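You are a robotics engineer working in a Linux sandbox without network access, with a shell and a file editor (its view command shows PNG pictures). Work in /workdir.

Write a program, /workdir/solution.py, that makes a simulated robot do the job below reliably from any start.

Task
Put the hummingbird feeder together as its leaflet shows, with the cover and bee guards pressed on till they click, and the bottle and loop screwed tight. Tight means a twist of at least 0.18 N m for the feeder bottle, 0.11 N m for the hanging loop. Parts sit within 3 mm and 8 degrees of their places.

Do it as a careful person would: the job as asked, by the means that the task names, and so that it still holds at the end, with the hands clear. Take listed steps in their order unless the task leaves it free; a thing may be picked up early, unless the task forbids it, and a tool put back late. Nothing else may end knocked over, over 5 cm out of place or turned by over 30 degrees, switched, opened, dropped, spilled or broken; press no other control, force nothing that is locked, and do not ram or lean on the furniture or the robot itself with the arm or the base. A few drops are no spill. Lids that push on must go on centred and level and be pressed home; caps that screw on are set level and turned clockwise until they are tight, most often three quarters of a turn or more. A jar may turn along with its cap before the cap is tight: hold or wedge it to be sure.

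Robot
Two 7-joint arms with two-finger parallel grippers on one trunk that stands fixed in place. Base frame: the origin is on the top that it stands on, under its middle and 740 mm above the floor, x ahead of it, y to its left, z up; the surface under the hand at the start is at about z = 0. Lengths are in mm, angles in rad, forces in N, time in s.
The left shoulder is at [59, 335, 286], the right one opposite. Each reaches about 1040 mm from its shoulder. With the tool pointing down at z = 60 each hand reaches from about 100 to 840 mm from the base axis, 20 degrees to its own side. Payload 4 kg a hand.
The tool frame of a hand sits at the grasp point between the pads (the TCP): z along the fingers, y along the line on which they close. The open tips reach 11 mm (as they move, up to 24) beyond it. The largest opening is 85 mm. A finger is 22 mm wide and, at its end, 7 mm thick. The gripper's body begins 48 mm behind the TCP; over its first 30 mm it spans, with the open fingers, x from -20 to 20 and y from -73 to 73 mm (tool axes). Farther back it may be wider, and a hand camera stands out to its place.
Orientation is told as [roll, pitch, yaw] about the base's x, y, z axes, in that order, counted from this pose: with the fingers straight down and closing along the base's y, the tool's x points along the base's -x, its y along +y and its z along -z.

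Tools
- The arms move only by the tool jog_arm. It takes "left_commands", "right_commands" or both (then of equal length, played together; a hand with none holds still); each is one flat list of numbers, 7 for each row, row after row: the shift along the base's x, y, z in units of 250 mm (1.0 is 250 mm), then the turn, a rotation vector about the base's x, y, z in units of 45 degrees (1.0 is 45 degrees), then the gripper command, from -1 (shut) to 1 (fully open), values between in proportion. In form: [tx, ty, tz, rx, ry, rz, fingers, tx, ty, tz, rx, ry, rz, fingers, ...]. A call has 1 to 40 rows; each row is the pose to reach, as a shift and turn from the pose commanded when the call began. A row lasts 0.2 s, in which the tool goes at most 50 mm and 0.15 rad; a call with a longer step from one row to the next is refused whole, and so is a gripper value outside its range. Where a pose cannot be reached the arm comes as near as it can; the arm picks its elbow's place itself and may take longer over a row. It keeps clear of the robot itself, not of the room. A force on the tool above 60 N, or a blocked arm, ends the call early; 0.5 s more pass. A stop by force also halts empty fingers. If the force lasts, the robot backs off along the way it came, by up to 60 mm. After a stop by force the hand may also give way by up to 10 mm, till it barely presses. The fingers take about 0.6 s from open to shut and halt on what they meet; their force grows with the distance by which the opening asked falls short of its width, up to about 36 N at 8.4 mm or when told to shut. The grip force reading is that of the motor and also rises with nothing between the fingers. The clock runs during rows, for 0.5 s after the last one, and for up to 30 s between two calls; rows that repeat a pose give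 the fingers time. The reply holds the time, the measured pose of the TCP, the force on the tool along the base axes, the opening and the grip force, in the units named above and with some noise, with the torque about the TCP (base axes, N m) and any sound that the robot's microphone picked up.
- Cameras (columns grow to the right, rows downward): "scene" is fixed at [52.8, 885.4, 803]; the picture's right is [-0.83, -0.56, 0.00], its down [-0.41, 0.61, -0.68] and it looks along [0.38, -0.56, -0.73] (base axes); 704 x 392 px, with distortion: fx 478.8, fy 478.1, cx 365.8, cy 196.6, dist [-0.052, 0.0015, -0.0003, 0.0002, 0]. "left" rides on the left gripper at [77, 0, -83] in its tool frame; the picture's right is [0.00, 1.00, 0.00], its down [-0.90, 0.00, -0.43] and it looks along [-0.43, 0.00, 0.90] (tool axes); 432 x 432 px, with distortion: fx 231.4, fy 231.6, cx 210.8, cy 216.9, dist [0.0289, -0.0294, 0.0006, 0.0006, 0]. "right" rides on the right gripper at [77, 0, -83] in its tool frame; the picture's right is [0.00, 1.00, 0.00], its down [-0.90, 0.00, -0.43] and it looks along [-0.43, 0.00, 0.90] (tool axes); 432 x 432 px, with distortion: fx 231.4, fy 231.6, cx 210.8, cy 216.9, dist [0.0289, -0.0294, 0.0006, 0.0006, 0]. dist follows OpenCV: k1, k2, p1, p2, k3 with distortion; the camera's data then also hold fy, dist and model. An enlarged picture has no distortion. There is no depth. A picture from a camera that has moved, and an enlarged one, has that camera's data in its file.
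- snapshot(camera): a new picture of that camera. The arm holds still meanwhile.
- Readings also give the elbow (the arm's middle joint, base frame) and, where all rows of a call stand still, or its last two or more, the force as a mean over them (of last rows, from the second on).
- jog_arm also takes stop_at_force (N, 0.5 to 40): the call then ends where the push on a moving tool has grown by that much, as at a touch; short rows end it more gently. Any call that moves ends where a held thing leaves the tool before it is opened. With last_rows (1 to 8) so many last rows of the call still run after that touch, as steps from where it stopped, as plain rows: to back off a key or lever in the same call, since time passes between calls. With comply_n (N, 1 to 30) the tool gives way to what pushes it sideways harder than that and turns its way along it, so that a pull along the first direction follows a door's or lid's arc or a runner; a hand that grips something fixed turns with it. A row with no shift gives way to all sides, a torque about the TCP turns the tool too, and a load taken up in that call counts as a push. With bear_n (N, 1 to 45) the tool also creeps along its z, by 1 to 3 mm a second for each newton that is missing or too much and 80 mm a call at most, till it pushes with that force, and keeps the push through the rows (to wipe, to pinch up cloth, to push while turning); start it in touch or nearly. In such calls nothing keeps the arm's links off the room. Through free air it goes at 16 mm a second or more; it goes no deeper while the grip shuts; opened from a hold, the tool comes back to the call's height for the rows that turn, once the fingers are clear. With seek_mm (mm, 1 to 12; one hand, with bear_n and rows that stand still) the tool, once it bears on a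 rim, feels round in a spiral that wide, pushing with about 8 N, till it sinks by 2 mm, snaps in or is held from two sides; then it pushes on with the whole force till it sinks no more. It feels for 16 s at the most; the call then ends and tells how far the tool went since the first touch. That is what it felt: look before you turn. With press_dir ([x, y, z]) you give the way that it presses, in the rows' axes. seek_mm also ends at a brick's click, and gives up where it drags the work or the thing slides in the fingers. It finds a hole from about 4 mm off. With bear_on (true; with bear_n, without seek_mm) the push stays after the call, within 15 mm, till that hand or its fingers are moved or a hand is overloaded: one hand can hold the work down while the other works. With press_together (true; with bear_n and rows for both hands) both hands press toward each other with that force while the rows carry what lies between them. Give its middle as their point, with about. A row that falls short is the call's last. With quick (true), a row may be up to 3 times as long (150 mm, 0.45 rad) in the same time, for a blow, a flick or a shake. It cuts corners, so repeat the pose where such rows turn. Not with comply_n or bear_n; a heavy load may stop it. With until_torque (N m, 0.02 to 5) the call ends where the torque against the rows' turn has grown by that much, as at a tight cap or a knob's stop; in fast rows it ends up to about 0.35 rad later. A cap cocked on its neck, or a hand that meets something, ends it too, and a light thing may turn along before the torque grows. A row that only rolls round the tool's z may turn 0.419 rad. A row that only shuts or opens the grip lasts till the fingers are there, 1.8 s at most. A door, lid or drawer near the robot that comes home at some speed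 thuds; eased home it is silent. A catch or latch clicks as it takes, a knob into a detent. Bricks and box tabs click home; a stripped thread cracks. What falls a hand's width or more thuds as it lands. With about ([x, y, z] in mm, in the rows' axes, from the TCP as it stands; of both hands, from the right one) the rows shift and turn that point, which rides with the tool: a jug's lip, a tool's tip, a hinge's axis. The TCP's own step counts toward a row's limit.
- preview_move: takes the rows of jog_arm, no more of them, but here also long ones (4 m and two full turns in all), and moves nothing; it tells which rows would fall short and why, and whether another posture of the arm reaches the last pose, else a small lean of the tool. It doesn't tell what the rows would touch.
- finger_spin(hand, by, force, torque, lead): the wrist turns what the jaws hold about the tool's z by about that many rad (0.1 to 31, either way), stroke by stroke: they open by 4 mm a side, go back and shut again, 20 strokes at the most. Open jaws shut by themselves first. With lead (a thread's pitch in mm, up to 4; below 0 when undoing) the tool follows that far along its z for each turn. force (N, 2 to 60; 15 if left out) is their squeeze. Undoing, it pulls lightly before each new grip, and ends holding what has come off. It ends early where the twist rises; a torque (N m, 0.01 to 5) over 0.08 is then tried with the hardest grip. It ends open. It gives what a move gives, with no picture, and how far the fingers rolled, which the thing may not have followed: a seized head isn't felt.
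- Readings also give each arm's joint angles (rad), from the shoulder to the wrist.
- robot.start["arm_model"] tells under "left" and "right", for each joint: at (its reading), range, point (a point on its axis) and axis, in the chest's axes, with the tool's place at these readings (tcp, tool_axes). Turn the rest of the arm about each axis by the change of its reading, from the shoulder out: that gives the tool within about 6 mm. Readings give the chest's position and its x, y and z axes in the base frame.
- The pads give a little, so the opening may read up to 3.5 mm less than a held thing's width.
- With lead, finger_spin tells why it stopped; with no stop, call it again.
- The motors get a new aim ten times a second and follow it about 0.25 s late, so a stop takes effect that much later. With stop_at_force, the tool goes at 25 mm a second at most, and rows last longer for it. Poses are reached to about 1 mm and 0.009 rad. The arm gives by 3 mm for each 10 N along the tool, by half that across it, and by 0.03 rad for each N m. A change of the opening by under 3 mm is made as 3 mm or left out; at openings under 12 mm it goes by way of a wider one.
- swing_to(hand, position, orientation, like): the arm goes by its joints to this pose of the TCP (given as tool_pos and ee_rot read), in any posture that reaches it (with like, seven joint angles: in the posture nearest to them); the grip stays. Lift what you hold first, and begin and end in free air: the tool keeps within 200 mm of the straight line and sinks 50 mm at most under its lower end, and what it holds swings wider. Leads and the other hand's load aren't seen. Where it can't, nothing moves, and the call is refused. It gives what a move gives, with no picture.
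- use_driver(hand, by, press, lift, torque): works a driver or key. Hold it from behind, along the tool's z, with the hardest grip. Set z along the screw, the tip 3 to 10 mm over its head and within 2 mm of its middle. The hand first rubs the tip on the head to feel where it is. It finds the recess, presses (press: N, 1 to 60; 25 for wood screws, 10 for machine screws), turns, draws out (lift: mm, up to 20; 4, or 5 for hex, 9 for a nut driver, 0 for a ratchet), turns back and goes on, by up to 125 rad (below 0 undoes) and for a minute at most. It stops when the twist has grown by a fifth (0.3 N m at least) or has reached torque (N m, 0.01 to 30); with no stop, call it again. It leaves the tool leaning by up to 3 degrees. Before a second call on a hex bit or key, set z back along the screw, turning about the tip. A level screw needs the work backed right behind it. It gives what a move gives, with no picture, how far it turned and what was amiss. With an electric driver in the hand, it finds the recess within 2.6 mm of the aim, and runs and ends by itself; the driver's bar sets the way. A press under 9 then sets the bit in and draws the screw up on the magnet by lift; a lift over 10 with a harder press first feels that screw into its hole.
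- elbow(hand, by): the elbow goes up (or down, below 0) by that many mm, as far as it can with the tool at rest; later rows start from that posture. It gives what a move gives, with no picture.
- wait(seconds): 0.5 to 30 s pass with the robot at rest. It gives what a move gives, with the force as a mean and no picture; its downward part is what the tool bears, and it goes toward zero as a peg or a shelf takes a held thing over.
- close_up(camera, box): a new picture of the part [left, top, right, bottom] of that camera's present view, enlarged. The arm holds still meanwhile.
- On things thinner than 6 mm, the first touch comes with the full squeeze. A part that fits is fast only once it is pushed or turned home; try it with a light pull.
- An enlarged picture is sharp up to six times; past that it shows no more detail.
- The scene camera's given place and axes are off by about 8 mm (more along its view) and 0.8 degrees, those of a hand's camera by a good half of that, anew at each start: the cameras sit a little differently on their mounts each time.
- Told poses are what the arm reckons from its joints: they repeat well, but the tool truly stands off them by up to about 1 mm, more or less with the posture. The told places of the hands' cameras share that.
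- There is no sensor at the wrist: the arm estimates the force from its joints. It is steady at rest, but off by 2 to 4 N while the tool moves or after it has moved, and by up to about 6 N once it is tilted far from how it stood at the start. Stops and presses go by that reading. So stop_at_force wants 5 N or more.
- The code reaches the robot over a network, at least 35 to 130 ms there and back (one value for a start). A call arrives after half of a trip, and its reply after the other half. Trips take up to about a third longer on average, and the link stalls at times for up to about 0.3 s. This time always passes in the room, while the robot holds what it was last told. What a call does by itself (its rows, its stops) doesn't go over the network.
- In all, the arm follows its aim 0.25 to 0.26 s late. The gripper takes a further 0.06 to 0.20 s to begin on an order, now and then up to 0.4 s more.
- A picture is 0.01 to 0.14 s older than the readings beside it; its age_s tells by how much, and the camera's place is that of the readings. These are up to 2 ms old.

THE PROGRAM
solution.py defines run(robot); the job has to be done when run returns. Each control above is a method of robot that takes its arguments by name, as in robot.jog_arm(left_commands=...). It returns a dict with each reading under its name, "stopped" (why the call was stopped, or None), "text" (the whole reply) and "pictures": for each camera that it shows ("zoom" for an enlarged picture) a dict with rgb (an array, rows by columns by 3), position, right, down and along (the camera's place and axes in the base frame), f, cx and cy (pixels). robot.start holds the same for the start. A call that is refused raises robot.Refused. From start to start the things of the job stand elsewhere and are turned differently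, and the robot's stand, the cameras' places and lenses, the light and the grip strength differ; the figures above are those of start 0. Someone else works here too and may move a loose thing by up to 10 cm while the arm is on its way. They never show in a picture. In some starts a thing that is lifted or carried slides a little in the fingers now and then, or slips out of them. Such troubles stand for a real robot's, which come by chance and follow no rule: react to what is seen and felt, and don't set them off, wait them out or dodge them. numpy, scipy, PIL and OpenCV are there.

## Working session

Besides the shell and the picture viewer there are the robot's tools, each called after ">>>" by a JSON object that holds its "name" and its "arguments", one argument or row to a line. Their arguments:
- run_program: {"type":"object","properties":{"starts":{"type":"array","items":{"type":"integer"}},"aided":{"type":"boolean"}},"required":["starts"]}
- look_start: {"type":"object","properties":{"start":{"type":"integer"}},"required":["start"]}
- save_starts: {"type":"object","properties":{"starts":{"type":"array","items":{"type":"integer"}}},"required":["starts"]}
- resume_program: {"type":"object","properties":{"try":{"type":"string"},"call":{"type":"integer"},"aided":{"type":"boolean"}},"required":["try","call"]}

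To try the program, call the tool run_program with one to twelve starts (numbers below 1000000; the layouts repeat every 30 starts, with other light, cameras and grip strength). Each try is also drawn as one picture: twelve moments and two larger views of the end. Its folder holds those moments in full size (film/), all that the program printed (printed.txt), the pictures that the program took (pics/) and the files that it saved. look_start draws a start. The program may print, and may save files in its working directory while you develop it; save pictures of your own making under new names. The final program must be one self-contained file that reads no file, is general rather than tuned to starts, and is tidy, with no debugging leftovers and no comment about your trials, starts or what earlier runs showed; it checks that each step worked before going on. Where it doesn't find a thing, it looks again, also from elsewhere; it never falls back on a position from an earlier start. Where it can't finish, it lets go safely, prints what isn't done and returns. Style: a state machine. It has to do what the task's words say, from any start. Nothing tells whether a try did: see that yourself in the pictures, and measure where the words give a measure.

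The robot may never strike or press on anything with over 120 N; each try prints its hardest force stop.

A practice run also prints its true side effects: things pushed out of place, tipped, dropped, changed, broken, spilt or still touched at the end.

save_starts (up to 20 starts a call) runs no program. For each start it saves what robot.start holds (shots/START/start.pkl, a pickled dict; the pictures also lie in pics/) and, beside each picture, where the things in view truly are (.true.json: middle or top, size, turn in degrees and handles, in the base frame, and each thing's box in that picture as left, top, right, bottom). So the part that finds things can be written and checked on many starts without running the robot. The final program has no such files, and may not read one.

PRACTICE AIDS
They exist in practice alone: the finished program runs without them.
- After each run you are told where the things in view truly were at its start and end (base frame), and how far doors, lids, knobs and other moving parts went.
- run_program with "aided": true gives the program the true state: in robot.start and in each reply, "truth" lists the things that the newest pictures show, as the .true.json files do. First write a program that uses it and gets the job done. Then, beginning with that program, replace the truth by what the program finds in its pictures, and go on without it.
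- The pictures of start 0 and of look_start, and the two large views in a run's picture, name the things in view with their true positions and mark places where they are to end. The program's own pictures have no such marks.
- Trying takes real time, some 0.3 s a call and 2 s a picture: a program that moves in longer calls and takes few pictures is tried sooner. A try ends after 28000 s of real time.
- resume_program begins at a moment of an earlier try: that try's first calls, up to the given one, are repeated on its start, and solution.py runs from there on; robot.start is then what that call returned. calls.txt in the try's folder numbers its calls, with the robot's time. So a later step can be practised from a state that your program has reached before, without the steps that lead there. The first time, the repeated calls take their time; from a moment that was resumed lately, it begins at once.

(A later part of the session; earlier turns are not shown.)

>>> {"name": "run_program", "arguments": {
  "starts": [16,21,22,26,28,29,0,1,3,4,18,27],
  "aided": true
}}

```text
start 16: the program ran to its end; ended at 1647 s after 1001 calls; force stops 0; side effects: none; picture: runs/045_start16/film.png
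truly, at the start (base frame, mm): feeder basin middle [220.0, 91.0, 12.0], turned -77.0 degrees; perch ring middle [157.0, -85.0, 12.0], turned -90.0 degrees; feeder flower middle [329.0, -170.0, 5.0], turned 63.0 degrees; feeder flower middle [313.0, 190.0, 5.0], turned 90.0 degrees; feeder flower middle [300.0, -54.0, 5.0], turned -132.0 degrees; feeder flower middle [440.0, -250.0, 5.0], turned -163.0 degrees; ant moat middle [394.0, 132.0, 11.0], turned -98.0 degrees; feeder cover middle [239.0, 314.0, 17.0], turned 102.0 degrees; bee guard middle [332.0, 130.0, 7.0], turned 59.0 degrees; bee guard middle [322.0, 21.0, 7.0], turned 7.0 degrees; bee guard middle [360.0, -124.0, 7.0], turned -98.0 degrees; bee guard middle [386.0, -181.0, 7.0], turned 99.0 degrees; feeder bottle middle [410.0, 361.0, 28.0], turned -99.0 degrees; hanging loop middle [58.0, 95.0, 10.0], turned 88.0 degrees; feeder leaflet middle [577.0, 178.0, 133.0], turned -91.0 degrees; lid middle [720.0, -220.0, 354.0], turned 170.0 degrees
truly, at the end (base frame, mm): feeder basin middle [277.0, 49.0, 12.0], turned -162.0 degrees; perch ring middle [277.0, 49.0, 26.0], turned -118.0 degrees; feeder flower middle [314.0, 30.0, 33.0], turned 64.0 degrees; feeder flower middle [258.0, 12.0, 33.0], turned 171.0 degrees; feeder flower middle [242.0, 68.0, 33.0], turned 49.0 degrees; ant moat middle [278.0, 49.0, 160.0], turned -127.0 degrees; feeder cover middle [277.0, 49.0, 34.0], turned -28.0 degrees; bee guard middle [314.0, 30.0, 42.0], turned -16.0 degrees; bee guard middle [241.0, 68.0, 42.0], turned -81.0 degrees; bee guard middle [258.0, 12.0, 42.0], turned -96.0 degrees; feeder bottle middle [277.0, 49.0, 110.0], turned 161.0 degrees; hanging loop middle [58.0, 95.0, 10.0], turned 88.0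 degrees; medium fountain tier middle [360.0, -370.0, 14.0], turned -90.0 degrees; sealing ring middle [335.0, -270.0, 5.0], turned -90.0 degrees; small fountain tier middle [413.0, -470.0, 14.0], turned -90.0 degrees; fountain bowl middle [215.0, -335.0, 14.0], turned -90.0 degrees
truly, parts that move: spinner crank turns from 0 (shut) to 360 (open) degrees: 0 at the start, 0 to 0 on the way, 0 at the end
[176 259s] fetch: the fingers did not get a good hold of the perch ring
[179 260s] fetch: the perch ring is not where it was
[479 710s] the bottle is tight at 0.35 N m
[515 763s] fetch: the left hand finds no clear pose within reach
[515 763s] fetch: the left hand finds no clear pose within reach
[557 836s] fetch: the hanging loop is not where it was
[599 924s] fetch: the hanging loop is not where it was
[636 971s] fetch: the left hand finds no clear pose within reach
[636 971s] fetch: the left hand finds no clear pose within reach
[678 1066s] fetch: the hanging loop is not where it was
[716 1116s] fetch: the left hand finds no clear pose within reach
[716 1116s] fetch: the left hand finds no clear pose within reach
[757 1196s] fetch: the hanging loop is not where it was
[799 1276s] fetch: the hanging loop is not where it was
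[837 1325s] fetch: the left hand finds no clear pose within reach
[837 1325s] fetch: the left hand finds no clear pose within reach
[879 1418s] fetch: the hanging loop is not where it was
[920 1496s] fetch: the hanging loop is not where it was
[958 1545s] fetch: the left hand finds no clear pose within reach
[958 1545s] fetch: the left hand finds no clear pose within reach
[1000 1639s] fetch: the hanging loop is not where it was
[1001 1647s] not done: hanging loop

start 21: the program ran to its end; ended at 1062 s after 698 calls; force stops 0; side effects: none; picture: runs/045_start21/film.png
truly, at the start (base frame, mm): feeder basin middle [259.0, 183.0, 12.0], turned -91.0 degrees; perch ring middle [200.0, 33.0, 12.0], turned -88.0 degrees; feeder flower middle [318.0, -89.0, 5.0], turned 119.0 degrees; feeder flower middle [449.0, 90.0, 5.0], turned 71.0 degrees; feeder flower middle [128.0, -98.0, 5.0], turned 116.0 degrees; feeder flower middle [338.0, -19.0, 5.0], turned 169.0 degrees; ant moat middle [85.0, 178.0, 11.0], turned -108.0 degrees; feeder cover middle [258.0, 431.0, 17.0], turned 14.0 degrees; bee guard middle [535.0, 70.0, 7.0], turned -105.0 degrees; bee guard middle [502.0, -24.0, 7.0], turned 102.0 degrees; bee guard middle [387.0, 185.0, 7.0], turned 4.0 degrees; bee guard middle [301.0, 53.0, 7.0], turned -81.0 degrees; feeder bottle middle [369.0, 290.0, 28.0], turned -159.0 degrees; hanging loop middle [450.0, 226.0, 10.0], turned 119.0 degrees; lid middle [720.0, -120.0, 354.0], turned 170.0 degrees; sealing ring middle [335.0, -170.0, 5.0], turned -90.0 degrees
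truly, at the end (base frame, mm): feeder basin middle [367.0, 147.0, 12.0], turned 84.0 degrees; perch ring middle [367.0, 147.0, 26.0], turned 128.0 degrees; feeder flower middle [393.0, 115.0, 33.0], turned 39.0 degrees; feeder flower middle [335.0, 119.0, 33.0], turned -70.0 degrees; feeder flower middle [341.0, 177.0, 33.0], turned -23.0 degrees; feeder flower middle [398.0, 173.0, 33.0], turned 15.0 degrees; ant moat middle [367.0, 146.0, 160.0], turned 156.0 degrees; feeder cover middle [367.0, 147.0, 34.0], turned 130.0 degrees; bee guard middle [335.0, 120.0, 42.0], turned 40.0 degrees; bee guard middle [393.0, 115.0, 42.0], turned 26.0 degrees; bee guard middle [340.0, 178.0, 42.0], turned 176.0 degrees; bee guard middle [398.0, 173.0, 42.0], turned 64.0 degrees; feeder bottle middle [367.0, 147.0, 110.0], turned 89.0 degrees; hanging loop middle [367.0, 147.0, 192.0], turned 92.0 degrees; feeder leaflet middle [584.0, 310.0, 133.0], turned -90.0 degrees; topping cup middle [310.0, -545.0, 17.0], turned -90.0 degrees
truly, parts that move: spinner crank turns from 0 (shut) to 360 (open) degrees: 0 at the start, 0 to 0 on the way, 0 at the end
[112 164s] clear_way: the bee guard has slipped out of the fingers
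[510 746s] the bottle is tight at 0.33 N m
[686 1043s] the hanging loop is tight at 0.26 N m
[698 1062s] the feeder is put together

start 22: the program ran to its end; ended at 1098 s after 618 calls; force stops 0; side effects: none; picture: runs/045_start22/film.png
truly, at the start (base frame, mm): feeder basin middle [213.0, 275.0, 12.0], turned -180.0 degrees; perch ring middle [252.0, 122.0, 12.0], turned -87.0 degrees; feeder flower middle [399.0, 145.0, 5.0], turned 164.0 degrees; feeder flower middle [319.0, -27.0, 5.0], turned -147.0 degrees; feeder flower middle [522.0, 63.0, 5.0], turned -23.0 degrees; feeder flower middle [412.0, 267.0, 5.0], turned -16.0 degrees; ant moat middle [353.0, 341.0, 11.0], turned 157.0 degrees; feeder cover middle [118.0, 475.0, 17.0], turned -168.0 degrees; bee guard middle [382.0, 0.0, 7.0], turned -106.0 degrees; bee guard middle [151.0, -45.0, 7.0], turned -131.0 degrees; bee guard middle [447.0, 332.0, 7.0], turned 142.0 degrees; bee guard middle [468.0, 69.0, 7.0], turned -117.0 degrees; feeder bottle middle [413.0, 507.0, 28.0], turned -105.0 degrees; hanging loop middle [113.0, 118.0, 10.0], turned 133.0 degrees; feeder leaflet middle [584.0, 360.0, 133.0], turned -90.0 degrees; sealing ring middle [335.0, -120.0, 5.0], turned -90.0 degrees
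truly, at the end (base frame, mm): feeder basin middle [492.0, -39.0, 12.0], turned -56.0 degrees; perch ring middle [492.0, -38.0, 26.0], turned -4.0 degrees; feeder flower middle [488.0, -80.0, 33.0], turned -68.0 degrees; feeder flower middle [497.0, 2.0, 33.0], turned -32.0 degrees; feeder flower middle [451.0, -33.0, 33.0], turned 93.0 degrees; feeder flower middle [533.0, -43.0, 33.0], turned 10.0 degrees; ant moat middle [492.0, -39.0, 160.0], turned 14.0 degrees; feeder cover middle [492.0, -39.0, 34.0], turned -97.0 degrees; bee guard middle [497.0, 2.0, 42.0], turned 5.0 degrees; bee guard middle [451.0, -34.0, 42.0], turned 119.0 degrees; bee guard middle [533.0, -43.0, 42.0], turned -45.0 degrees; bee guard middle [487.0, -79.0, 42.0], turned 44.0 degrees; feeder bottle middle [492.0, -39.0, 110.0], turned -135.0 degrees; hanging loop middle [492.0, -39.0, 192.0], turned 157.0 degrees; lid middle [720.0, -70.0, 354.0], turned 170.0 degrees; salad oil bottle middle [720.0, -70.0, 259.0], turned 170.0 degrees
truly, parts that move: spinner crank turns from 0 (shut) to 360 (open) degrees: 0 at the start, 0 to 0 on the way, 0 at the end
[174 276s] fetch: the left hand finds no clear pose within reach
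[420 693s] the bottle is tight at 0.42 N m
[441 733s] mount: the ant moat has slipped out of the fingers
[607 1078s] the hanging loop is tight at 0.26 N m
[618 1098s] the feeder is put together

start 26: the program ran to its end; ended at 1140 s after 642 calls; force stops 0; side effects: none; picture: runs/045_start26/film.png
truly, at the start (base frame, mm): feeder basin middle [232.0, 211.0, 12.0], turned 78.0 degrees; perch ring middle [203.0, -27.0, 12.0], turned -121.0 degrees; feeder flower middle [426.0, 125.0, 5.0], turned -134.0 degrees; feeder flower middle [447.0, 314.0, 5.0], turned 101.0 degrees; feeder flower middle [348.0, 203.0, 5.0], turned 33.0 degrees; feeder flower middle [402.0, -62.0, 5.0], turned -26.0 degrees; ant moat middle [414.0, 422.0, 11.0], turned 68.0 degrees; feeder cover middle [190.0, 368.0, 17.0], turned 0.0 degrees; bee guard middle [307.0, 118.0, 7.0], turned 38.0 degrees; bee guard middle [382.0, -135.0, 7.0], turned -89.0 degrees; bee guard middle [111.0, 114.0, 7.0], turned 103.0 degrees; bee guard middle [454.0, 63.0, 7.0], turned 35.0 degrees; feeder bottle middle [241.0, 467.0, 28.0], turned -14.0 degrees; hanging loop middle [451.0, 201.0, 10.0], turned 125.0 degrees; sealing ring middle [335.0, -170.0, 5.0], turned -90.0 degrees; feeder leaflet middle [584.0, 310.0, 133.0], turned -90.0 degrees
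truly, at the end (base frame, mm): feeder basin middle [369.0, 31.0, 12.0], turned 130.0 degrees; perch ring middle [369.0, 31.0, 26.0], turned 10.0 degrees; feeder flower middle [373.0, -10.0, 33.0], turned -111.0 degrees; feeder flower middle [328.0, 26.0, 33.0], turned -87.0 degrees; feeder flower middle [364.0, 72.0, 33.0], turned 75.0 degrees; feeder flower middle [410.0, 36.0, 33.0], turned 38.0 degrees; ant moat middle [369.0, 30.0, 160.0], turned 159.0 degrees; feeder cover middle [369.0, 31.0, 34.0], turned 6.0 degrees; bee guard middle [328.0, 27.0, 42.0], turned 102.0 degrees; bee guard middle [373.0, -10.0, 42.0], turned -2.0 degrees; bee guard middle [410.0, 35.0, 42.0], turned -176.0 degrees; bee guard middle [365.0, 72.0, 42.0], turned 118.0 degrees; feeder bottle middle [369.0, 31.0, 110.0], turned -38.0 degrees; hanging loop middle [369.0, 31.0, 192.0], turned -140.0 degrees; sealing ring middle [335.0, -170.0, 5.0], turned -90.0 degrees; lid middle [720.0, -120.0, 354.0], turned 170.0 degrees
truly, parts that move: spinner crank turns from 0 (shut) to 360 (open) degrees: 0 at the start, 0 to 0 on the way, 0 at the end
[361 543s] fetch: the bottle is not where it was
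[469 780s] the bottle is tight at 0.40 N m
[631 1120s] the hanging loop is tight at 0.26 N m
[642 1140s] the feeder is put together

start 28: the program ran to its end; ended at 991 s after 592 calls; force stops 0; side effects: none; picture: runs/045_start28/film.png
truly, at the start (base frame, mm): feeder basin middle [306.0, 252.0, 12.0], turned -99.0 degrees; perch ring middle [139.0, 45.0, 12.0], turned 89.0 degrees; feeder flower middle [416.0, 198.0, 5.0], turned 32.0 degrees; feeder flower middle [482.0, 256.0, 5.0], turned -7.0 degrees; feeder flower middle [336.0, 64.0, 5.0], turned -108.0 degrees; feeder flower middle [463.0, 143.0, 5.0], turned 109.0 degrees; ant moat middle [365.0, 376.0, 11.0], turned -167.0 degrees; feeder cover middle [212.0, 483.0, 17.0], turned -96.0 degrees; bee guard middle [306.0, 352.0, 7.0], turned -25.0 degrees; bee guard middle [189.0, 147.0, 7.0], turned -109.0 degrees; bee guard middle [289.0, 19.0, 7.0], turned -19.0 degrees; bee guard middle [436.0, -85.0, 7.0], turned -166.0 degrees; feeder bottle middle [461.0, 495.0, 28.0], turned -114.0 degrees; hanging loop middle [447.0, 359.0, 10.0], turned -11.0 degrees; feeder leaflet middle [634.0, 360.0, 133.0], turned -90.0 degrees; sealing ring middle [385.0, -120.0, 5.0], turned -90.0 degrees
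truly, at the end (base frame, mm): feeder basin middle [471.0, 30.0, 12.0], turned -11.0 degrees; perch ring middle [471.0, 30.0, 26.0], turned -175.0 degrees; feeder flower middle [465.0, 72.0, 33.0], turned 115.0 degrees; feeder flower middle [511.0, 36.0, 33.0], turned 134.0 degrees; feeder flower middle [476.0, -11.0, 33.0], turned -12.0 degrees; feeder flower middle [429.0, 25.0, 33.0], turned -139.0 degrees; ant moat middle [471.0, 30.0, 160.0], turned 50.0 degrees; feeder cover middle [471.0, 30.0, 34.0], turned -84.0 degrees; bee guard middle [475.0, -11.0, 42.0], turned 33.0 degrees; bee guard middle [466.0, 71.0, 42.0], turned 17.0 degrees; bee guard middle [430.0, 25.0, 42.0], turned 102.0 degrees; bee guard middle [511.0, 35.0, 42.0], turned -70.0 degrees; feeder bottle middle [471.0, 30.0, 110.0], turned 180.0 degrees; hanging loop middle [471.0, 30.0, 192.0], turned -17.0 degrees; salad oil bottle middle [770.0, -70.0, 259.0], turned 170.0 degrees; sealing ring middle [385.0, -120.0, 5.0], turned -90.0 degrees
truly, parts that move: spinner crank turns from 0 (shut) to 360 (open) degrees: 0 at the start, 0 to 0 on the way, 0 at the end
[433 662s] the bottle is tight at 0.34 N m
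[581 970s] the hanging loop is tight at 0.26 N m
[592 990s] the feeder is put together

start 29: the program did not end by itself; ended at 125 s after 103 calls; force stops 0; side effects: none; picture: runs/045_start29/film.png
truly, at the start (base frame, mm): feeder basin middle [233.0, 216.0, 12.0], turned -89.0 degrees; perch ring middle [204.0, 61.0, 12.0], turned -84.0 degrees; feeder flower middle [362.0, 45.0, 5.0], turned -93.0 degrees; feeder flower middle [461.0, 56.0, 5.0], turned -167.0 degrees; feeder flower middle [347.0, 139.0, 5.0], turned -106.0 degrees; ant moat middle [413.0, 364.0, 11.0], turned 145.0 degrees; feeder cover middle [195.0, 348.0, 17.0], turned -91.0 degrees; bee guard middle [337.0, 302.0, 7.0], turned -109.0 degrees; bee guard middle [292.0, 347.0, 7.0], turned 165.0 degrees; bee guard middle [279.0, -76.0, 7.0], turned 32.0 degrees; bee guard middle [321.0, 211.0, 7.0], turned -74.0 degrees; feeder bottle middle [348.0, 501.0, 28.0], turned 107.0 degrees; hanging loop middle [222.0, 477.0, 10.0], turned -164.0 degrees; feeder leaflet middle [584.0, 310.0, 133.0], turned -90.0 degrees; lid middle [720.0, -120.0, 354.0], turned 170.0 degrees; sealing ring middle [335.0, -170.0, 5.0], turned -90.0 degrees
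truly, at the end (base frame, mm): feeder basin middle [233.0, 216.0, 12.0], turned -89.0 degrees; perch ring middle [204.0, 61.0, 12.0], turned -84.0 degrees; feeder flower middle [362.0, 45.0, 5.0], turned -93.0 degrees; feeder flower middle [461.0, 56.0, 5.0], turned -167.0 degrees; feeder flower middle [97.0, 181.0, 5.0], turned 4.0 degrees; feeder flower middle [347.0, 139.0, 5.0], turned -106.0 degrees; ant moat middle [413.0, 364.0, 11.0], turned 145.0 degrees; feeder cover middle [195.0, 348.0, 17.0], turned -91.0 degrees; bee guard middle [337.0, 302.0, 7.0], turned -109.0 degrees; bee guard middle [292.0, 347.0, 7.0], turned 165.0 degrees; bee guard middle [279.0, -76.0, 7.0], turned 32.0 degrees; bee guard middle [321.0, 211.0, 7.0], turned -74.0 degrees; feeder bottle middle [348.0, 501.0, 28.0], turned 107.0 degrees; hanging loop middle [222.0, 477.0, 10.0], turned -164.0 degrees; sealing ring middle [335.0, -170.0, 5.0], turned -90.0 degrees; fountain bowl middle [215.0, -235.0, 14.0], turned -90.0 degrees
truly, parts that move: spinner crank turns from 0 (shut) to 360 (open) degrees: 0 at the start, 0 to 0 on the way, 0 at the end

start 0: the program ran to its end; ended at 946 s after 568 calls; force stops 0; side effects: none; picture: runs/045_start0/film.png
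truly, at the start (base frame, mm): feeder basin middle [289.0, 342.0, 12.0], turned -92.0 degrees; perch ring middle [263.0, 168.0, 12.0], turned -84.0 degrees; feeder flower middle [351.0, 486.0, 5.0], turned -149.0 degrees; feeder flower middle [408.0, 285.0, 5.0], turned -116.0 degrees; feeder flower middle [521.0, 35.0, 5.0], turned 140.0 degrees; feeder flower middle [542.0, 130.0, 5.0], turned 59.0 degrees; ant moat middle [479.0, 519.0, 11.0], turned -110.0 degrees; feeder cover middle [196.0, 485.0, 17.0], turned -93.0 degrees; bee guard middle [406.0, 542.0, 7.0], turned 133.0 degrees; bee guard middle [406.0, 386.0, 7.0], turned -103.0 degrees; bee guard middle [496.0, 330.0, 7.0], turned 160.0 degrees; bee guard middle [382.0, 170.0, 7.0], turned -14.0 degrees; feeder bottle middle [407.0, 631.0, 28.0], turned 27.0 degrees; hanging loop middle [461.0, 219.0, 10.0], turned 10.0 degrees; feeder leaflet middle [634.0, 460.0, 133.0], turned -90.0 degrees; sealing ring middle [385.0, -20.0, 5.0], turned -90.0 degrees
truly, at the end (base frame, mm): feeder basin middle [443.0, 89.0, 12.0], turned 65.0 degrees; perch ring middle [443.0, 90.0, 26.0], turned 109.0 degrees; feeder flower middle [482.0, 104.0, 33.0], turned -8.0 degrees; feeder flower middle [404.0, 75.0, 33.0], turned 161.0 degrees; feeder flower middle [428.0, 127.0, 33.0], turned -65.0 degrees; feeder flower middle [459.0, 51.0, 33.0], turned -39.0 degrees; ant moat middle [443.0, 89.0, 160.0], turned 116.0 degrees; feeder cover middle [443.0, 89.0, 34.0], turned 21.0 degrees; bee guard middle [481.0, 104.0, 42.0], turned -178.0 degrees; bee guard middle [405.0, 75.0, 42.0], turned 159.0 degrees; bee guard middle [458.0, 51.0, 42.0], turned -38.0 degrees; bee guard middle [429.0, 128.0, 42.0],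 turned 148.0 degrees; feeder bottle middle [443.0, 89.0, 110.0], turned 115.0 degrees; hanging loop middle [443.0, 89.0, 192.0], turned 178.0 degrees; sealing ring middle [385.0, -20.0, 5.0], turned -90.0 degrees; salad oil bottle middle [770.0, 30.0, 259.0], turned 170.0 degrees
truly, parts that move: spinner crank turns from 0 (shut) to 360 (open) degrees: 0 at the start, 0 to 0 on the way, 0 at the end
[402 607s] the bottle is tight at 0.33 N m
[557 926s] the hanging loop is tight at 0.26 N m
[568 946s] the feeder is put together

start 1: the program ran to its end; ended at 928 s after 563 calls; force stops 0; side effects: none; picture: runs/045_start1/film.png
truly, at the start (base frame, mm): feeder basin middle [278.0, 245.0, 12.0], turned -95.0 degrees; perch ring middle [208.0, 34.0, 12.0], turned -136.0 degrees; feeder flower middle [456.0, 348.0, 5.0], turned -178.0 degrees; feeder flower middle [436.0, 237.0, 5.0], turned -91.0 degrees; feeder flower middle [605.0, 40.0, 5.0], turned 87.0 degrees; feeder flower middle [393.0, 190.0, 5.0], turned 87.0 degrees; ant moat middle [382.0, 381.0, 11.0], turned -59.0 degrees; feeder cover middle [211.0, 422.0, 17.0], turned -88.0 degrees; bee guard middle [377.0, 65.0, 7.0], turned 34.0 degrees; bee guard middle [460.0, -9.0, 7.0], turned 129.0 degrees; bee guard middle [546.0, 28.0, 7.0], turned -18.0 degrees; bee guard middle [426.0, 94.0, 7.0], turned 123.0 degrees; feeder bottle middle [422.0, 515.0, 28.0], turned -35.0 degrees; hanging loop middle [461.0, 418.0, 10.0], turned 24.0 degrees; feeder leaflet middle [634.0, 360.0, 133.0], turned -90.0 degrees; sealing ring middle [385.0, -120.0, 5.0], turned -90.0 degrees
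truly, at the end (base frame, mm): feeder basin middle [370.0, 154.0, 12.0], turned 107.0 degrees; perch ring middle [369.0, 154.0, 26.0], turned 132.0 degrees; feeder flower middle [338.0, 179.0, 33.0], turned -113.0 degrees; feeder flower middle [343.0, 123.0, 33.0], turned 94.0 degrees; feeder flower middle [401.0, 126.0, 33.0], turned -74.0 degrees; feeder flower middle [397.0, 184.0, 33.0], turned -62.0 degrees; ant moat middle [370.0, 154.0, 160.0], turned -162.0 degrees; feeder cover middle [370.0, 154.0, 34.0], turned 50.0 degrees; bee guard middle [401.0, 127.0, 42.0], turned -113.0 degrees; bee guard middle [343.0, 122.0, 42.0], turned 69.0 degrees; bee guard middle [396.0, 185.0, 42.0], turned -176.0 degrees; bee guard middle [338.0, 180.0, 42.0], turned -61.0 degrees; feeder bottle middle [370.0, 154.0, 110.0], turned 118.0 degrees; hanging loop middle [370.0, 154.0, 192.0], turned 20.0 degrees; feeder leaflet middle [634.0, 360.0, 133.0], turned -90.0 degrees; sealing ring middle [385.0, -120.0, 5.0], turned -90.0 degrees
truly, parts that move: spinner crank turns from 0 (shut) to 360 (open) degrees: 0 at the start, 0 to 0 on the way, 0 at the end
[421 640s] the bottle is tight at 0.40 N m
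[551 906s] the hanging loop is tight at 0.26 N m
[563 928s] the feeder is put together

start 3: the program ran to its end; ended at 881 s after 589 calls; force stops 0; side effects: none; picture: runs/045_start3/film.png
truly, at the start (base frame, mm): feeder basin middle [239.0, 306.0, 12.0], turned 95.0 degrees; perch ring middle [239.0, 146.0, 12.0], turned -90.0 degrees; feeder flower middle [362.0, 276.0, 5.0], turned 102.0 degrees; feeder flower middle [382.0, 341.0, 5.0], turned 155.0 degrees; feeder flower middle [359.0, 18.0, 5.0], turned -29.0 degrees; feeder flower middle [479.0, -33.0, 5.0], turned -90.0 degrees; ant moat middle [366.0, 175.0, 11.0], turned 127.0 degrees; feeder cover middle [162.0, 475.0, 17.0], turned 120.0 degrees; bee guard middle [301.0, 409.0, 7.0], turned 35.0 degrees; bee guard middle [410.0, 5.0, 7.0], turned 158.0 degrees; bee guard middle [447.0, 227.0, 7.0], turned -72.0 degrees; bee guard middle [417.0, 107.0, 7.0], turned 5.0 degrees; feeder bottle middle [376.0, 462.0, 28.0], turned -90.0 degrees; hanging loop middle [164.0, 11.0, 10.0], turned 117.0 degrees; feeder leaflet middle [585.0, 408.0, 133.0], turned -91.0 degrees; sealing ring middle [335.0, -70.0, 5.0], turned -90.0 degrees
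truly, at the end (base frame, mm): feeder basin middle [486.0, 18.0, 12.0], turned 31.0 degrees; perch ring middle [486.0, 19.0, 26.0], turned -100.0 degrees; feeder flower middle [483.0, -24.0, 33.0], turned -52.0 degrees; feeder flower middle [489.0, 60.0, 33.0], turned 91.0 degrees; feeder flower middle [528.0, 15.0, 33.0], turned -19.0 degrees; feeder flower middle [444.0, 21.0, 33.0], turned -107.0 degrees; ant moat middle [486.0, 19.0, 160.0], turned -164.0 degrees; feeder cover middle [486.0, 18.0, 34.0], turned -5.0 degrees; bee guard middle [527.0, 15.0, 42.0], turned -117.0 degrees; bee guard middle [483.0, -23.0, 42.0], turned 135.0 degrees; bee guard middle [445.0, 22.0, 42.0], turned 147.0 degrees; bee guard middle [489.0, 59.0, 42.0], turned -28.0 degrees; feeder bottle middle [486.0, 18.0, 110.0], turned -133.0 degrees; hanging loop middle [486.0, 18.0, 192.0], turned -4.0 degrees; salad oil bottle middle [720.0, -20.0, 259.0], turned 170.0 degrees; spinner crank middle [714.0, -200.0, 288.0], turned to 0.0 degrees (shut 0.0, open 360.0)
truly, parts that move: spinner crank turns from 0 (shut) to 360 (open) degrees: 0 at the start, 0 to 0 on the way, 0 at the end
[444 621s] the bottle is tight at 0.33 N m
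[578 864s] the hanging loop is tight at 0.24 N m
[589 881s] the feeder is put together

start 4: the program ran to its end; ended at 836 s after 553 calls; force stops 18, the hardest at 75 N; side effects: feeder bottle on the floor; picture: runs/045_start4/film.png
truly, at the start (base frame, mm): feeder basin middle [317.0, 371.0, 12.0], turned -143.0 degrees; perch ring middle [214.0, 157.0, 12.0], turned 163.0 degrees; feeder flower middle [445.0, 462.0, 5.0], turned -158.0 degrees; feeder flower middle [365.0, 480.0, 5.0], turned 88.0 degrees; feeder flower middle [147.0, 429.0, 5.0], turned 174.0 degrees; feeder flower middle [426.0, 108.0, 5.0], turned 93.0 degrees; ant moat middle [462.0, 299.0, 11.0], turned -78.0 degrees; feeder cover middle [172.0, 567.0, 17.0], turned 32.0 degrees; bee guard middle [197.0, 353.0, 7.0], turned 86.0 degrees; bee guard middle [495.0, 204.0, 7.0], turned 149.0 degrees; bee guard middle [386.0, 185.0, 7.0], turned 37.0 degrees; bee guard middle [470.0, 142.0, 7.0], turned 63.0 degrees; feeder bottle middle [425.0, 597.0, 28.0], turned -175.0 degrees; hanging loop middle [342.0, 155.0, 10.0], turned -178.0 degrees; feeder leaflet middle [627.0, 447.0, 133.0], turned -93.0 degrees; sealing ring middle [385.0, -20.0, 5.0], turned -90.0 degrees
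truly, at the end (base frame, mm): feeder basin middle [296.0, 417.0, 12.0], turned -134.0 degrees; perch ring middle [295.0, 418.0, 26.0], turned -111.0 degrees; feeder flower middle [311.0, 455.0, 33.0], turned -151.0 degrees; feeder flower middle [282.0, 380.0, 33.0], turned 64.0 degrees; feeder flower middle [335.0, 403.0, 33.0], turned 101.0 degrees; feeder flower middle [258.0, 432.0, 33.0], turned 146.0 degrees; ant moat middle [417.0, 279.0, 11.0], turned -79.0 degrees; feeder cover middle [296.0, 417.0, 34.0], turned -21.0 degrees; bee guard middle [335.0, 402.0, 42.0], turned 67.0 degrees; bee guard middle [281.0, 379.0, 42.0], turned 69.0 degrees; bee guard middle [258.0, 432.0, 42.0], turned 46.0 degrees; bee guard middle [311.0, 455.0, 42.0], turned 102.0 degrees; feeder bottle middle [413.0, 885.0, -712.0], turned -168.0 degrees; hanging loop middle [342.0, 155.0, 10.0], turned -178.0 degrees; feeder leaflet middle [542.0, 500.0, 133.0], turned -122.0 degrees
truly, parts that move: spinner crank turns from 0 (shut) to 360 (open) degrees: 0 at the start, 0 to 0 on the way, 0 at the end
sed its limit at 72 N (the readings are from after the stop); the commanded pose is now the measured one
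[532 812s] fetch: the left hand did not get through: stopped in row 5 (left hand): the force on the tool passed its limit at 72 N (the readings are from after the stop); the commanded pose is now the measured one
[534 815s] fetch: the left hand did not get through: stopped in row 5 (left hand): the force on the tool passed its limit at 71 N (the readings are from after the stop); the commanded pose is now the measured one
[536 817s] fetch: the left hand did not get through: stopped in row 5 (left hand): the force on the tool passed its limit at 75 N (the readings are from after the stop); the commanded pose is now the measured one
[538 819s] fetch: the left hand did not get through: stopped in row 5 (left hand): the force on the tool passed its limit at 73 N (the readings are from after the stop); the commanded pose is now the measured one
[540 821s] fetch: the left hand did not get through: stopped in row 5 (left hand): the force on the tool passed its limit at 74 N (the readings are from after the stop); the commanded pose is now the measured one
[542 824s] fetch: the left hand did not get through: stopped in row 5 (left hand): the force on the tool passed its limit at 73 N (the readings are from after the stop); the commanded pose is now the measured one
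[544 826s] fetch: the left hand did not get through: stopped in row 5 (left hand): the force on the tool passed its limit at 74 N (the readings are from after the stop); the commanded pose is now the measured one
[546 828s] fetch: the left hand did not get through: stopped in row 5 (left hand): the force on the tool passed its limit at 74 N (the readings are from after the stop); the commanded pose is now the measured one
[548 830s] fetch: the left hand did not get through: stopped in row 5 (left hand): the force on the tool passed its limit at 74 N (the readings are from after the stop); the commanded pose is now the measured one
[550 832s] fetch: the left hand did not get through: stopped in row 5 (left hand): the force on the tool passed its limit at 73 N (the readings are from after the stop); the commanded pose is now the measured one
[552 834s] fetch: the left hand did not get through: stopped in row 5 (left hand): the force on the tool passed its limit at 72 N (the readings are from after the stop); the commanded pose is now the measured one
[553 836s] not done: bottle, ant moat, hanging loop

start 18: the program ran to its end; ended at 1410 s after 882 calls; force stops 0; side effects: none; picture: runs/045_start18/film.png
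truly, at the start (base frame, mm): feeder basin middle [173.0, 43.0, 12.0], turned -94.0 degrees; perch ring middle [191.0, -187.0, 12.0], turned -20.0 degrees; feeder flower middle [433.0, 52.0, 5.0], turned -130.0 degrees; feeder flower middle [475.0, -180.0, 5.0], turned -74.0 degrees; feeder flower middle [384.0, -152.0, 5.0], turned -106.0 degrees; feeder flower middle [514.0, -266.0, 5.0], turned -109.0 degrees; ant moat middle [410.0, 242.0, 11.0], turned -153.0 degrees; feeder cover middle [258.0, 292.0, 17.0], turned 73.0 degrees; bee guard middle [324.0, 51.0, 7.0], turned -21.0 degrees; bee guard middle [359.0, 78.0, 7.0], turned 26.0 degrees; bee guard middle [276.0, 61.0, 7.0], turned -72.0 degrees; bee guard middle [464.0, -36.0, 7.0], turned 86.0 degrees; feeder bottle middle [215.0, 195.0, 28.0], turned 91.0 degrees; hanging loop middle [349.0, -27.0, 10.0], turned -64.0 degrees; feeder leaflet middle [637.0, 154.0, 133.0], turned -90.0 degrees; sealing ring middle [385.0, -320.0, 5.0], turned -90.0 degrees
truly, at the end (base frame, mm): feeder basin middle [398.0, 170.0, 12.0], turned 84.0 degrees; perch ring middle [398.0, 171.0, 26.0], turned -171.0 degrees; feeder flower middle [439.0, 178.0, 33.0], turned 2.0 degrees; feeder flower middle [404.0, 129.0, 33.0], turned -170.0 degrees; feeder flower middle [358.0, 163.0, 33.0], turned 54.0 degrees; feeder flower middle [391.0, 211.0, 33.0], turned 24.0 degrees; ant moat middle [398.0, 170.0, 160.0], turned 85.0 degrees; feeder cover middle [398.0, 170.0, 34.0], turned -170.0 degrees; bee guard middle [358.0, 163.0, 42.0], turned 131.0 degrees; bee guard middle [438.0, 177.0, 42.0], turned 141.0 degrees; bee guard middle [405.0, 130.0, 42.0], turned 176.0 degrees; bee guard middle [391.0, 210.0,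 42.0], turned -146.0 degrees; feeder bottle middle [398.0, 170.0, 110.0], turned -74.0 degrees; hanging loop middle [398.0, 170.0, 192.0], turned -18.0 degrees; feeder leaflet middle [637.0, 154.0, 133.0], turned -90.0 degrees; fountain base middle [298.0, -570.0, 44.0], turned -90.0 degrees
truly, parts that move: spinner crank turns from 0 (shut) to 360 (open) degrees: 0 at the start, 0 to 0 on the way, 0 at the end
[377 518s] fetch: the bottle is not where it was
[503 757s] the bottle is tight at 0.39 N m
[523 789s] fetch: the fingers did not get a good hold of the ant moat
[526 790s] fetch: the ant moat is not where it was
[568 864s] fetch: the left hand finds no clear pose within reach
[599 889s] fetch: the left hand finds no clear pose within reach
[643 939s] fetch: the left hand finds no clear pose within reach
[643 939s] fetch: the left hand finds no clear pose within reach
[685 1034s] fetch: the hanging loop is not where it was
[728 1120s] fetch: the hanging loop is not where it was
[871 1392s] the hanging loop is tight at 0.25 N m
[882 1410s] the feeder is put together

start 27: the program ran to its end; ended at 944 s after 643 calls; force stops 0; side effects: none; picture: runs/045_start27/film.png
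truly, at the start (base frame, mm): feeder basin middle [315.0, 372.0, 12.0], turned -110.0 degrees; perch ring middle [156.0, 137.0, 12.0], turned 77.0 degrees; feeder flower middle [155.0, 391.0, 5.0], turned 5.0 degrees; feeder flower middle [300.0, 251.0, 5.0], turned 5.0 degrees; feeder flower middle [486.0, 81.0, 5.0], turned -150.0 degrees; feeder flower middle [360.0, 167.0, 5.0], turned 60.0 degrees; ant moat middle [370.0, 500.0, 11.0], turned -171.0 degrees; feeder cover middle [155.0, 550.0, 17.0], turned -55.0 degrees; bee guard middle [466.0, 209.0, 7.0], turned 20.0 degrees; bee guard middle [383.0, 64.0, 7.0], turned 157.0 degrees; bee guard middle [519.0, 171.0, 7.0], turned 159.0 degrees; bee guard middle [132.0, 266.0, 7.0], turned 115.0 degrees; feeder bottle middle [475.0, 515.0, 28.0], turned -138.0 degrees; hanging loop middle [446.0, 374.0, 10.0], turned 125.0 degrees; sealing ring middle [385.0, -20.0, 5.0], turned -90.0 degrees; medium fountain tier middle [410.0, -120.0, 14.0], turned -90.0 degrees
truly, at the end (base frame, mm): feeder basin middle [392.0, 153.0, 12.0], turned 110.0 degrees; perch ring middle [392.0, 154.0, 26.0], turned 22.0 degrees; feeder flower middle [408.0, 114.0, 33.0], turned -72.0 degrees; feeder flower middle [354.0, 136.0, 33.0], turned -105.0 degrees; feeder flower middle [430.0, 170.0, 33.0], turned 114.0 degrees; feeder flower middle [375.0, 190.0, 33.0], turned -135.0 degrees; ant moat middle [391.0, 153.0, 160.0], turned 136.0 degrees; feeder cover middle [392.0, 153.0, 34.0], turned 113.0 degrees; bee guard middle [408.0, 115.0, 42.0], turned -75.0 degrees; bee guard middle [376.0, 191.0, 42.0], turned 0.0 degrees; bee guard middle [354.0, 137.0, 42.0], turned -14.0 degrees; bee guard middle [430.0, 169.0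, 42.0], turned 0.0 degrees; feeder bottle middle [392.0, 153.0, 110.0], turned 0.0 degrees; hanging loop middle [392.0, 153.0, 192.0], turned -83.0 degrees; sealing ring middle [385.0, -20.0, 5.0], turned -90.0 degrees; lid middle [770.0, 30.0, 354.0], turned 170.0 degrees
truly, parts that move: spinner crank turns from 0 (shut) to 360 (open) degrees: 0 at the start, 0 to 0 on the way, 0 at the end
[470 637s] the bottle is tight at 0.34 N m
[631 925s] the hanging loop is tight at 0.25 N m
[643 944s] the feeder is put together
```

```bash
cd /workdir; echo "--29"; cat runs/045_start29/printed.txt | tail -5 | cut -c1-300; tail -4 runs/045_start29/calls.txt; ls runs/045_start29 | grep -v fit_ | head; tail -8 runs/045_start29/log.txt 2>/dev/null | cut -c1-200; echo "--4"; head -12 runs/045_start4/printed.txt | cut -c1-160; grep -v "foot\|held\|   last\|   fit" runs/045_start4/log.txt | awk '/== FETCH bottle/{p=1} p' | head -70 | cut -c1-190
```

```text
--29
100 123.5 s close_up
101 123.6 s preview_move
102 125.2 s jog_arm
103 125.2 s close_up
calls.txt
film
film.png
pics
printed.txt
solution.py
--4
[338 461s] mount: the bee guard has slipped out of the fingers
[476 707s] mount: the bottle has slipped out of the fingers
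[518 794s] fetch: the left hand did not get through: stopped in row 22 (left hand): the force on the tool passed its limit at 75 N (the readings are from after 
[520 796s] fetch: the left hand did not get through: stopped in row 5 (left hand): the force on the tool passed its limit at 60 N (the readings are from after t
[522 799s] fetch: the left hand did not get through: stopped in row 5 (left hand): the force on the tool passed its limit at 75 N (the readings are from after t
[524 802s] fetch: the left hand did not get through: stopped in row 5 (left hand): the force on the tool passed its limit at 74 N (the readings are from after t
[526 805s] fetch: the left hand did not get through: stopped in row 5 (left hand): the force on the tool passed its limit at 74 N (the readings are from after t
[528 808s] fetch: the left hand did not get through: stopped in row 6 (left hand): the force on the tool passed its limit at 71 N (the readings are from after t
[530 810s] fetch: the left hand did not get through: stopped in row 5 (left hand): the force on the tool passed its limit at 72 N (the readings are from after t
[532 812s] fetch: the left hand did not get through: stopped in row 5 (left hand): the force on the tool passed its limit at 72 N (the readings are from after t
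[534 815s] fetch: the left hand did not get through: stopped in row 5 (left hand): the force on the tool passed its limit at 71 N (the readings are from after t
[536 817s] fetch: the left hand did not get through: stopped in row 5 (left hand): the force on the tool passed its limit at 75 N (the readings are from after t
== FETCH bottle real 1453
  #452 t666 l jog 19  [384.0, 600.3, 131.8] F [4.3, -0.6, 0.3] g 82.4 J [-0.7  0.4  0.3  2.2 -0.9  0.5  1.7]
   reached left [428.5 600.   28. ] twist -3.77 lean 23 cost 0.3
   located bottle [424.8 596.6  28. ] yaw -175 up 0.0 T [425.0, 597.0, 28.0] d=[0.2 0.4 0. ] yaw -175.0 tilt 90 z [0.0, 56.0]
  #455 t668 l jog 2  [380.9, 592.2, 131.8] F [2.2, -0.5, -0.4] g 82.4 J [-0.7  0.4  0.3  2.2 -0.9  0.5  1.6]
   reached left [423.3 596.5  28. ] twist -3.68 lean 22 cost 0.3
  #456 t669 l jog 3  [406.3, 595.2, 66.6] F [2.2, -0.1, 0.0] g 82.4 J [-0.8  0.6  0.1  2.2 -1.3  0.3  2. ]
  #457 t673 l jog 15 st8 [422.7, 596.7, 27.9] F [0.7, 0.3, -0.6] g 82.4 J [-0.8  0.7 -0.   2.2 -1.6  0.2  2.3]
  #458 t675 l jog 3  [422.6, 596.6, 27.9] F [0.3, 0.3, -1.1] g 55.7 J [-0.8  0.7 -0.   2.2 -1.6  0.2  2.3]
  #460 t681 l jog 22  [467.3, 622.0, 123.8] F [-1.4, 3.3, -1.7] g 55.7 J [0.7 1.2 1.1 2.  0.6 0.3 0.9]
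  #461 t684 l elb 0  [467.2, 622.5, 124.0] F [-0.8, 3.1, -2.4] g 55.7 J [0.1 0.9 0.2 2.  1.4 1.  0.3]
   reached left [468.1 622.   77.1] twist -5.33 lean -67 cost 0.5
  #462 t685 l jog 2  [467.8, 622.4, 95.6] F [0.4, 2.8, -1.9] g 55.7 J [0.1 1.  0.2 2.  1.4 1.  0.2]
  #463 t689 l jog 13 st6 [467.3, 622.6, 74.5] F [2.4, 1.4, -1.5] g 55.7 J [0.1 1.  0.2 2.  1.4 1.  0.2] STOP13
  #464 t690 l jog 2  [467.2, 622.6, 74.5] F [2.3, 1.4, -2.0] g 55.7 J [0.1 1.  0.2 2.  1.4 1.  0.2]
  #465 t692 l jog 3  [467.2, 622.6, 74.5] F [2.2, 1.3, -2.0] g 82.4 J [0.1 1.  0.2 2.  1.4 1.  0.2]
  #466 t693 l jog 2  [466.9, 622.6, 120.0] F [-0.1, 2.6, -3.2] g 82.4 J [0.1 0.9 0.2 2.  1.4 1.  0.3]
== CHOOSE bottle real 1493
== FETCH bottle real 1493
  #468 t697 l jog 13  [467.7, 622.8, 187.9] F [1.5, 0.6, -2.4] g 76.3 J [-0.9  0.6 -0.5  1.5  0.3  1.1  2. ]
   reached left [467.8 622.5 109.6] twist -5.34 lean -0 cost 0.0
   located bottle [467.9 622.6  72.5] yaw 90 up 1.0 T [468.0, 623.0, 73.0] d=[0.1 0.4 0.5] yaw -90.0 tilt 0 z [0.0, 145.0]
  #471 t698 l jog 1  [467.5, 622.7, 187.5] F [1.5, 0.6, -2.4] g 76.3 J [-0.9  0.6 -0.5  1.5  0.3  1.1  2. ]
   reached left [467.9 622.6 109.6] twist -5.34 lean -0 cost 0.0
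  #472 t700 l jog 2  [467.2, 622.3, 151.2] F [-0.3, 1.3, 0.1] g 76.3 J [-0.9  0.7 -0.4  1.5  0.3  1.   1.9]
  #473 t703 l jog 14 st8 [467.7, 622.8, 109.7] F [1.3, 0.4, -2.3] g 76.3 J [-0.9  0.7 -0.4  1.6  0.3  0.9  1.9]
  #474 t705 l jog 3  [467.7, 622.7, 109.7] F [1.4, -0.1, -1.6] g 56.0 J [-0.9  0.7 -0.4  1.6  0.3  0.9  1.9]
== MOUNT bottle real 1508
>> mount: the bottle has slipped out of the fingers
== RECOVER bottle real 1512
  #477 t708 l jog 2  [468.6, 617.0, 176.5] F [1.6, 1.0, -1.4] g 0.0 J [-0.9  0.6 -0.4  1.5  0.3  1.1  1.9] heard: thud, thud
  #478 t710 l jog 3  [468.6, 617.0, 176.4] F [1.7, 1.0, -1.3] g 33.9 J [-0.9  0.6 -0.4  1.5  0.3  1.1  1.9]
  #479 t711 l jog 3  [468.6, 616.6, 246.9] F [1.3, 0.5, -1.6] g 33.9 J [-0.9  0.5 -0.5  1.4  0.2  1.3  1.9]
== SURVEY bottle real 1517
  #480 t713 l jog 6  [468.2, 617.2, 370.6] F [2.0, 0.8, -2.4] g 85.3 J [-0.9  0.5 -0.5  1.1  0.2  1.6  2. ]
  #481 t721 l jog 35  [525.1, 603.1, 370.3] F [0.9, -0.2, -2.6] g 85.3 J [-0.3  0.6  0.5  0.9 -0.3  1.7 -2.5]
  #483 t723 l jog 4  [530.8, 495.4, 370.0] F [2.2, 1.3, -2.4] g 85.3 J [-0.1  0.5  0.5  1.1 -0.2  1.6 -2.5]
  #485 t725 l jog 4  [593.9, 409.3, 369.1] F [-1.2, 1.7, -2.4] g 85.3 J [ 0.   0.6  0.4  0.9 -0.2  1.7 -2.5]
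  #487 t727 l jog 4  [559.3, 307.1, 369.8] F [1.3, 0.2, -2.2] g 85.3 J [ 0.2  0.5  0.4  1.1 -0.2  1.6 -2.5]
  #489 t729 l jog 4  [584.2, 203.5, 369.7] F [2.1, 1.1, -3.2] g 85.3 J [ 0.4  0.6  0.3  0.9 -0.2  1.7 -2.5]
  #491 t731 l jog 4  [514.4, 122.5, 370.0] F [1.7, 1.7, -1.1] g 85.3 J [ 0.5  0.5  0.2  1.1 -0.1  1.6 -2.6]
  #493 t733 l jog 4  [498.9, 15.5, 369.9] F [1.9, 1.2, 0.3] g 85.3 J [ 0.7  0.6  0.2  0.9 -0.1  1.7 -2.6]
  #495 t735 l jog 4  [402.7, -32.9, 370.2] F [1.3, -0.6, -1.6] g 85.3 J [ 0.9  0.5  0.1  1.1 -0.   1.6 -2.6]
  #497 t737 l jog 4  [349.2, -125.6, 369.5] F [2.7, 2.3, 0.0] g 85.3 J [ 1.   0.6  0.   0.9 -0.   1.7 -2.6]
  #499 t739 l jog 4  [241.8, -135.3, 370.1] F [1.9, 2.0, -2.7] g 85.3 J [ 1.2  0.5 -0.   1.1  0.   1.6 -2.6]
  #501 t744 l jog 20  [154.2, 77.5, 330.4] F [1.2, 2.2, -0.9] g 85.3 J [ 0.9 -0.1 -0.3  1.9 -0.   1.4  0. ]
  #503 t746 l jog 4  [208.6, 155.5, 329.7] F [1.8, 2.0, -2.8] g 85.3 J [ 0.7 -0.2 -0.1  1.9 -0.   1.4  0. ]
  #505 t748 l jog 4  [295.0, 197.4, 329.7] F [1.5, 0.6, -2.7] g 85.3 J [ 0.6 -0.1  0.   1.9  0.   1.4 -0. ]
  #507 t750 l jog 4  [286.3, 292.1, 329.8] F [0.6, 2.3, -2.3] g 85.3 J [ 0.4 -0.2  0.2  2.   0.   1.4 -0.1]
  #509 t752 l jog 4  [325.0, 378.9, 329.7] F [1.4, 1.3, -0.8] g 85.3 J [ 0.2 -0.1  0.4  1.9  0.   1.4 -0.1]
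  #511 t754 l jog 4  [257.5, 445.7, 329.7] F [3.4, 0.5, -1.9] g 85.3 J [ 0.1 -0.2  0.5  2.   0.1  1.4 -0.2]
  #513 t756 l jog 4  [231.1, 538.6, 329.8] F [0.5, 1.1, -0.9] g 85.3 J [-0.1 -0.1  0.7  1.9  0.1  1.4 -0.1]
  #515 t758 l jog 4  [137.2, 545.7, 329.6] F [2.4, 1.4, -3.6] g 85.3 J [-0.2 -0.3  0.7  2.   0.2  1.4 -0.4]
   map bottle [670. 616.  28.] lying 180
   map ant moat [464. 298.  11.] 
   map hanging loop [338. 154.  10.] lying 84
== CHOOSE bottle real 1610
== FETCH bottle real 1610
  #518 t794 l jog 22  [671.5, 625.5, 251.5] F [3.4, 0.8, 5.7] g 65.2 J [-0.1  0.8  0.7  0.9 -0.5  1.3 -0.1] stops so far: 1, the hardest at 75 N STOP22
>> fetch: the left hand did not get through: stopped in row 22 (left hand): the force on the tool passed its limit at 75 N (the readings are from after the stop); the commanded pose is now t
== RECOVER bottle real 1649
== CHOOSE bottle real 1649
== FETCH bottle real 1649
  #520 t796 l jog 5  [671.2, 621.1, 242.8] F [0.1, 0.5, 3.5] g 68.7 J [-0.1  0.9  0.7  0.9 -0.5  1.3 -0.2] stops so far: 2, the hardest at 75 N STOP5
>> fetch: the left hand did not get through: stopped in row 5 (left hand): the force on the tool passed its limit at 60 N (the readings are from after the stop); the commanded pose is now th
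== RECOVER bottle real 1655
== CHOOSE bottle real 1655
== FETCH bottle real 1655
  #522 t799 l jog 5  [671.3, 621.7, 238.9] F [-0.1, -0.3, 5.4] g 68.7 J [-0.1  0.9  0.7  0.9 -0.4  1.3 -0.2] stops so far: 3, the hardest at 75 N STOP5
>> fetch: the left hand did not get through: stopped in row 5 (left hand): the force on the tool passed its limit at 75 N (the readings are from after the stop); the commanded pose is now th
```

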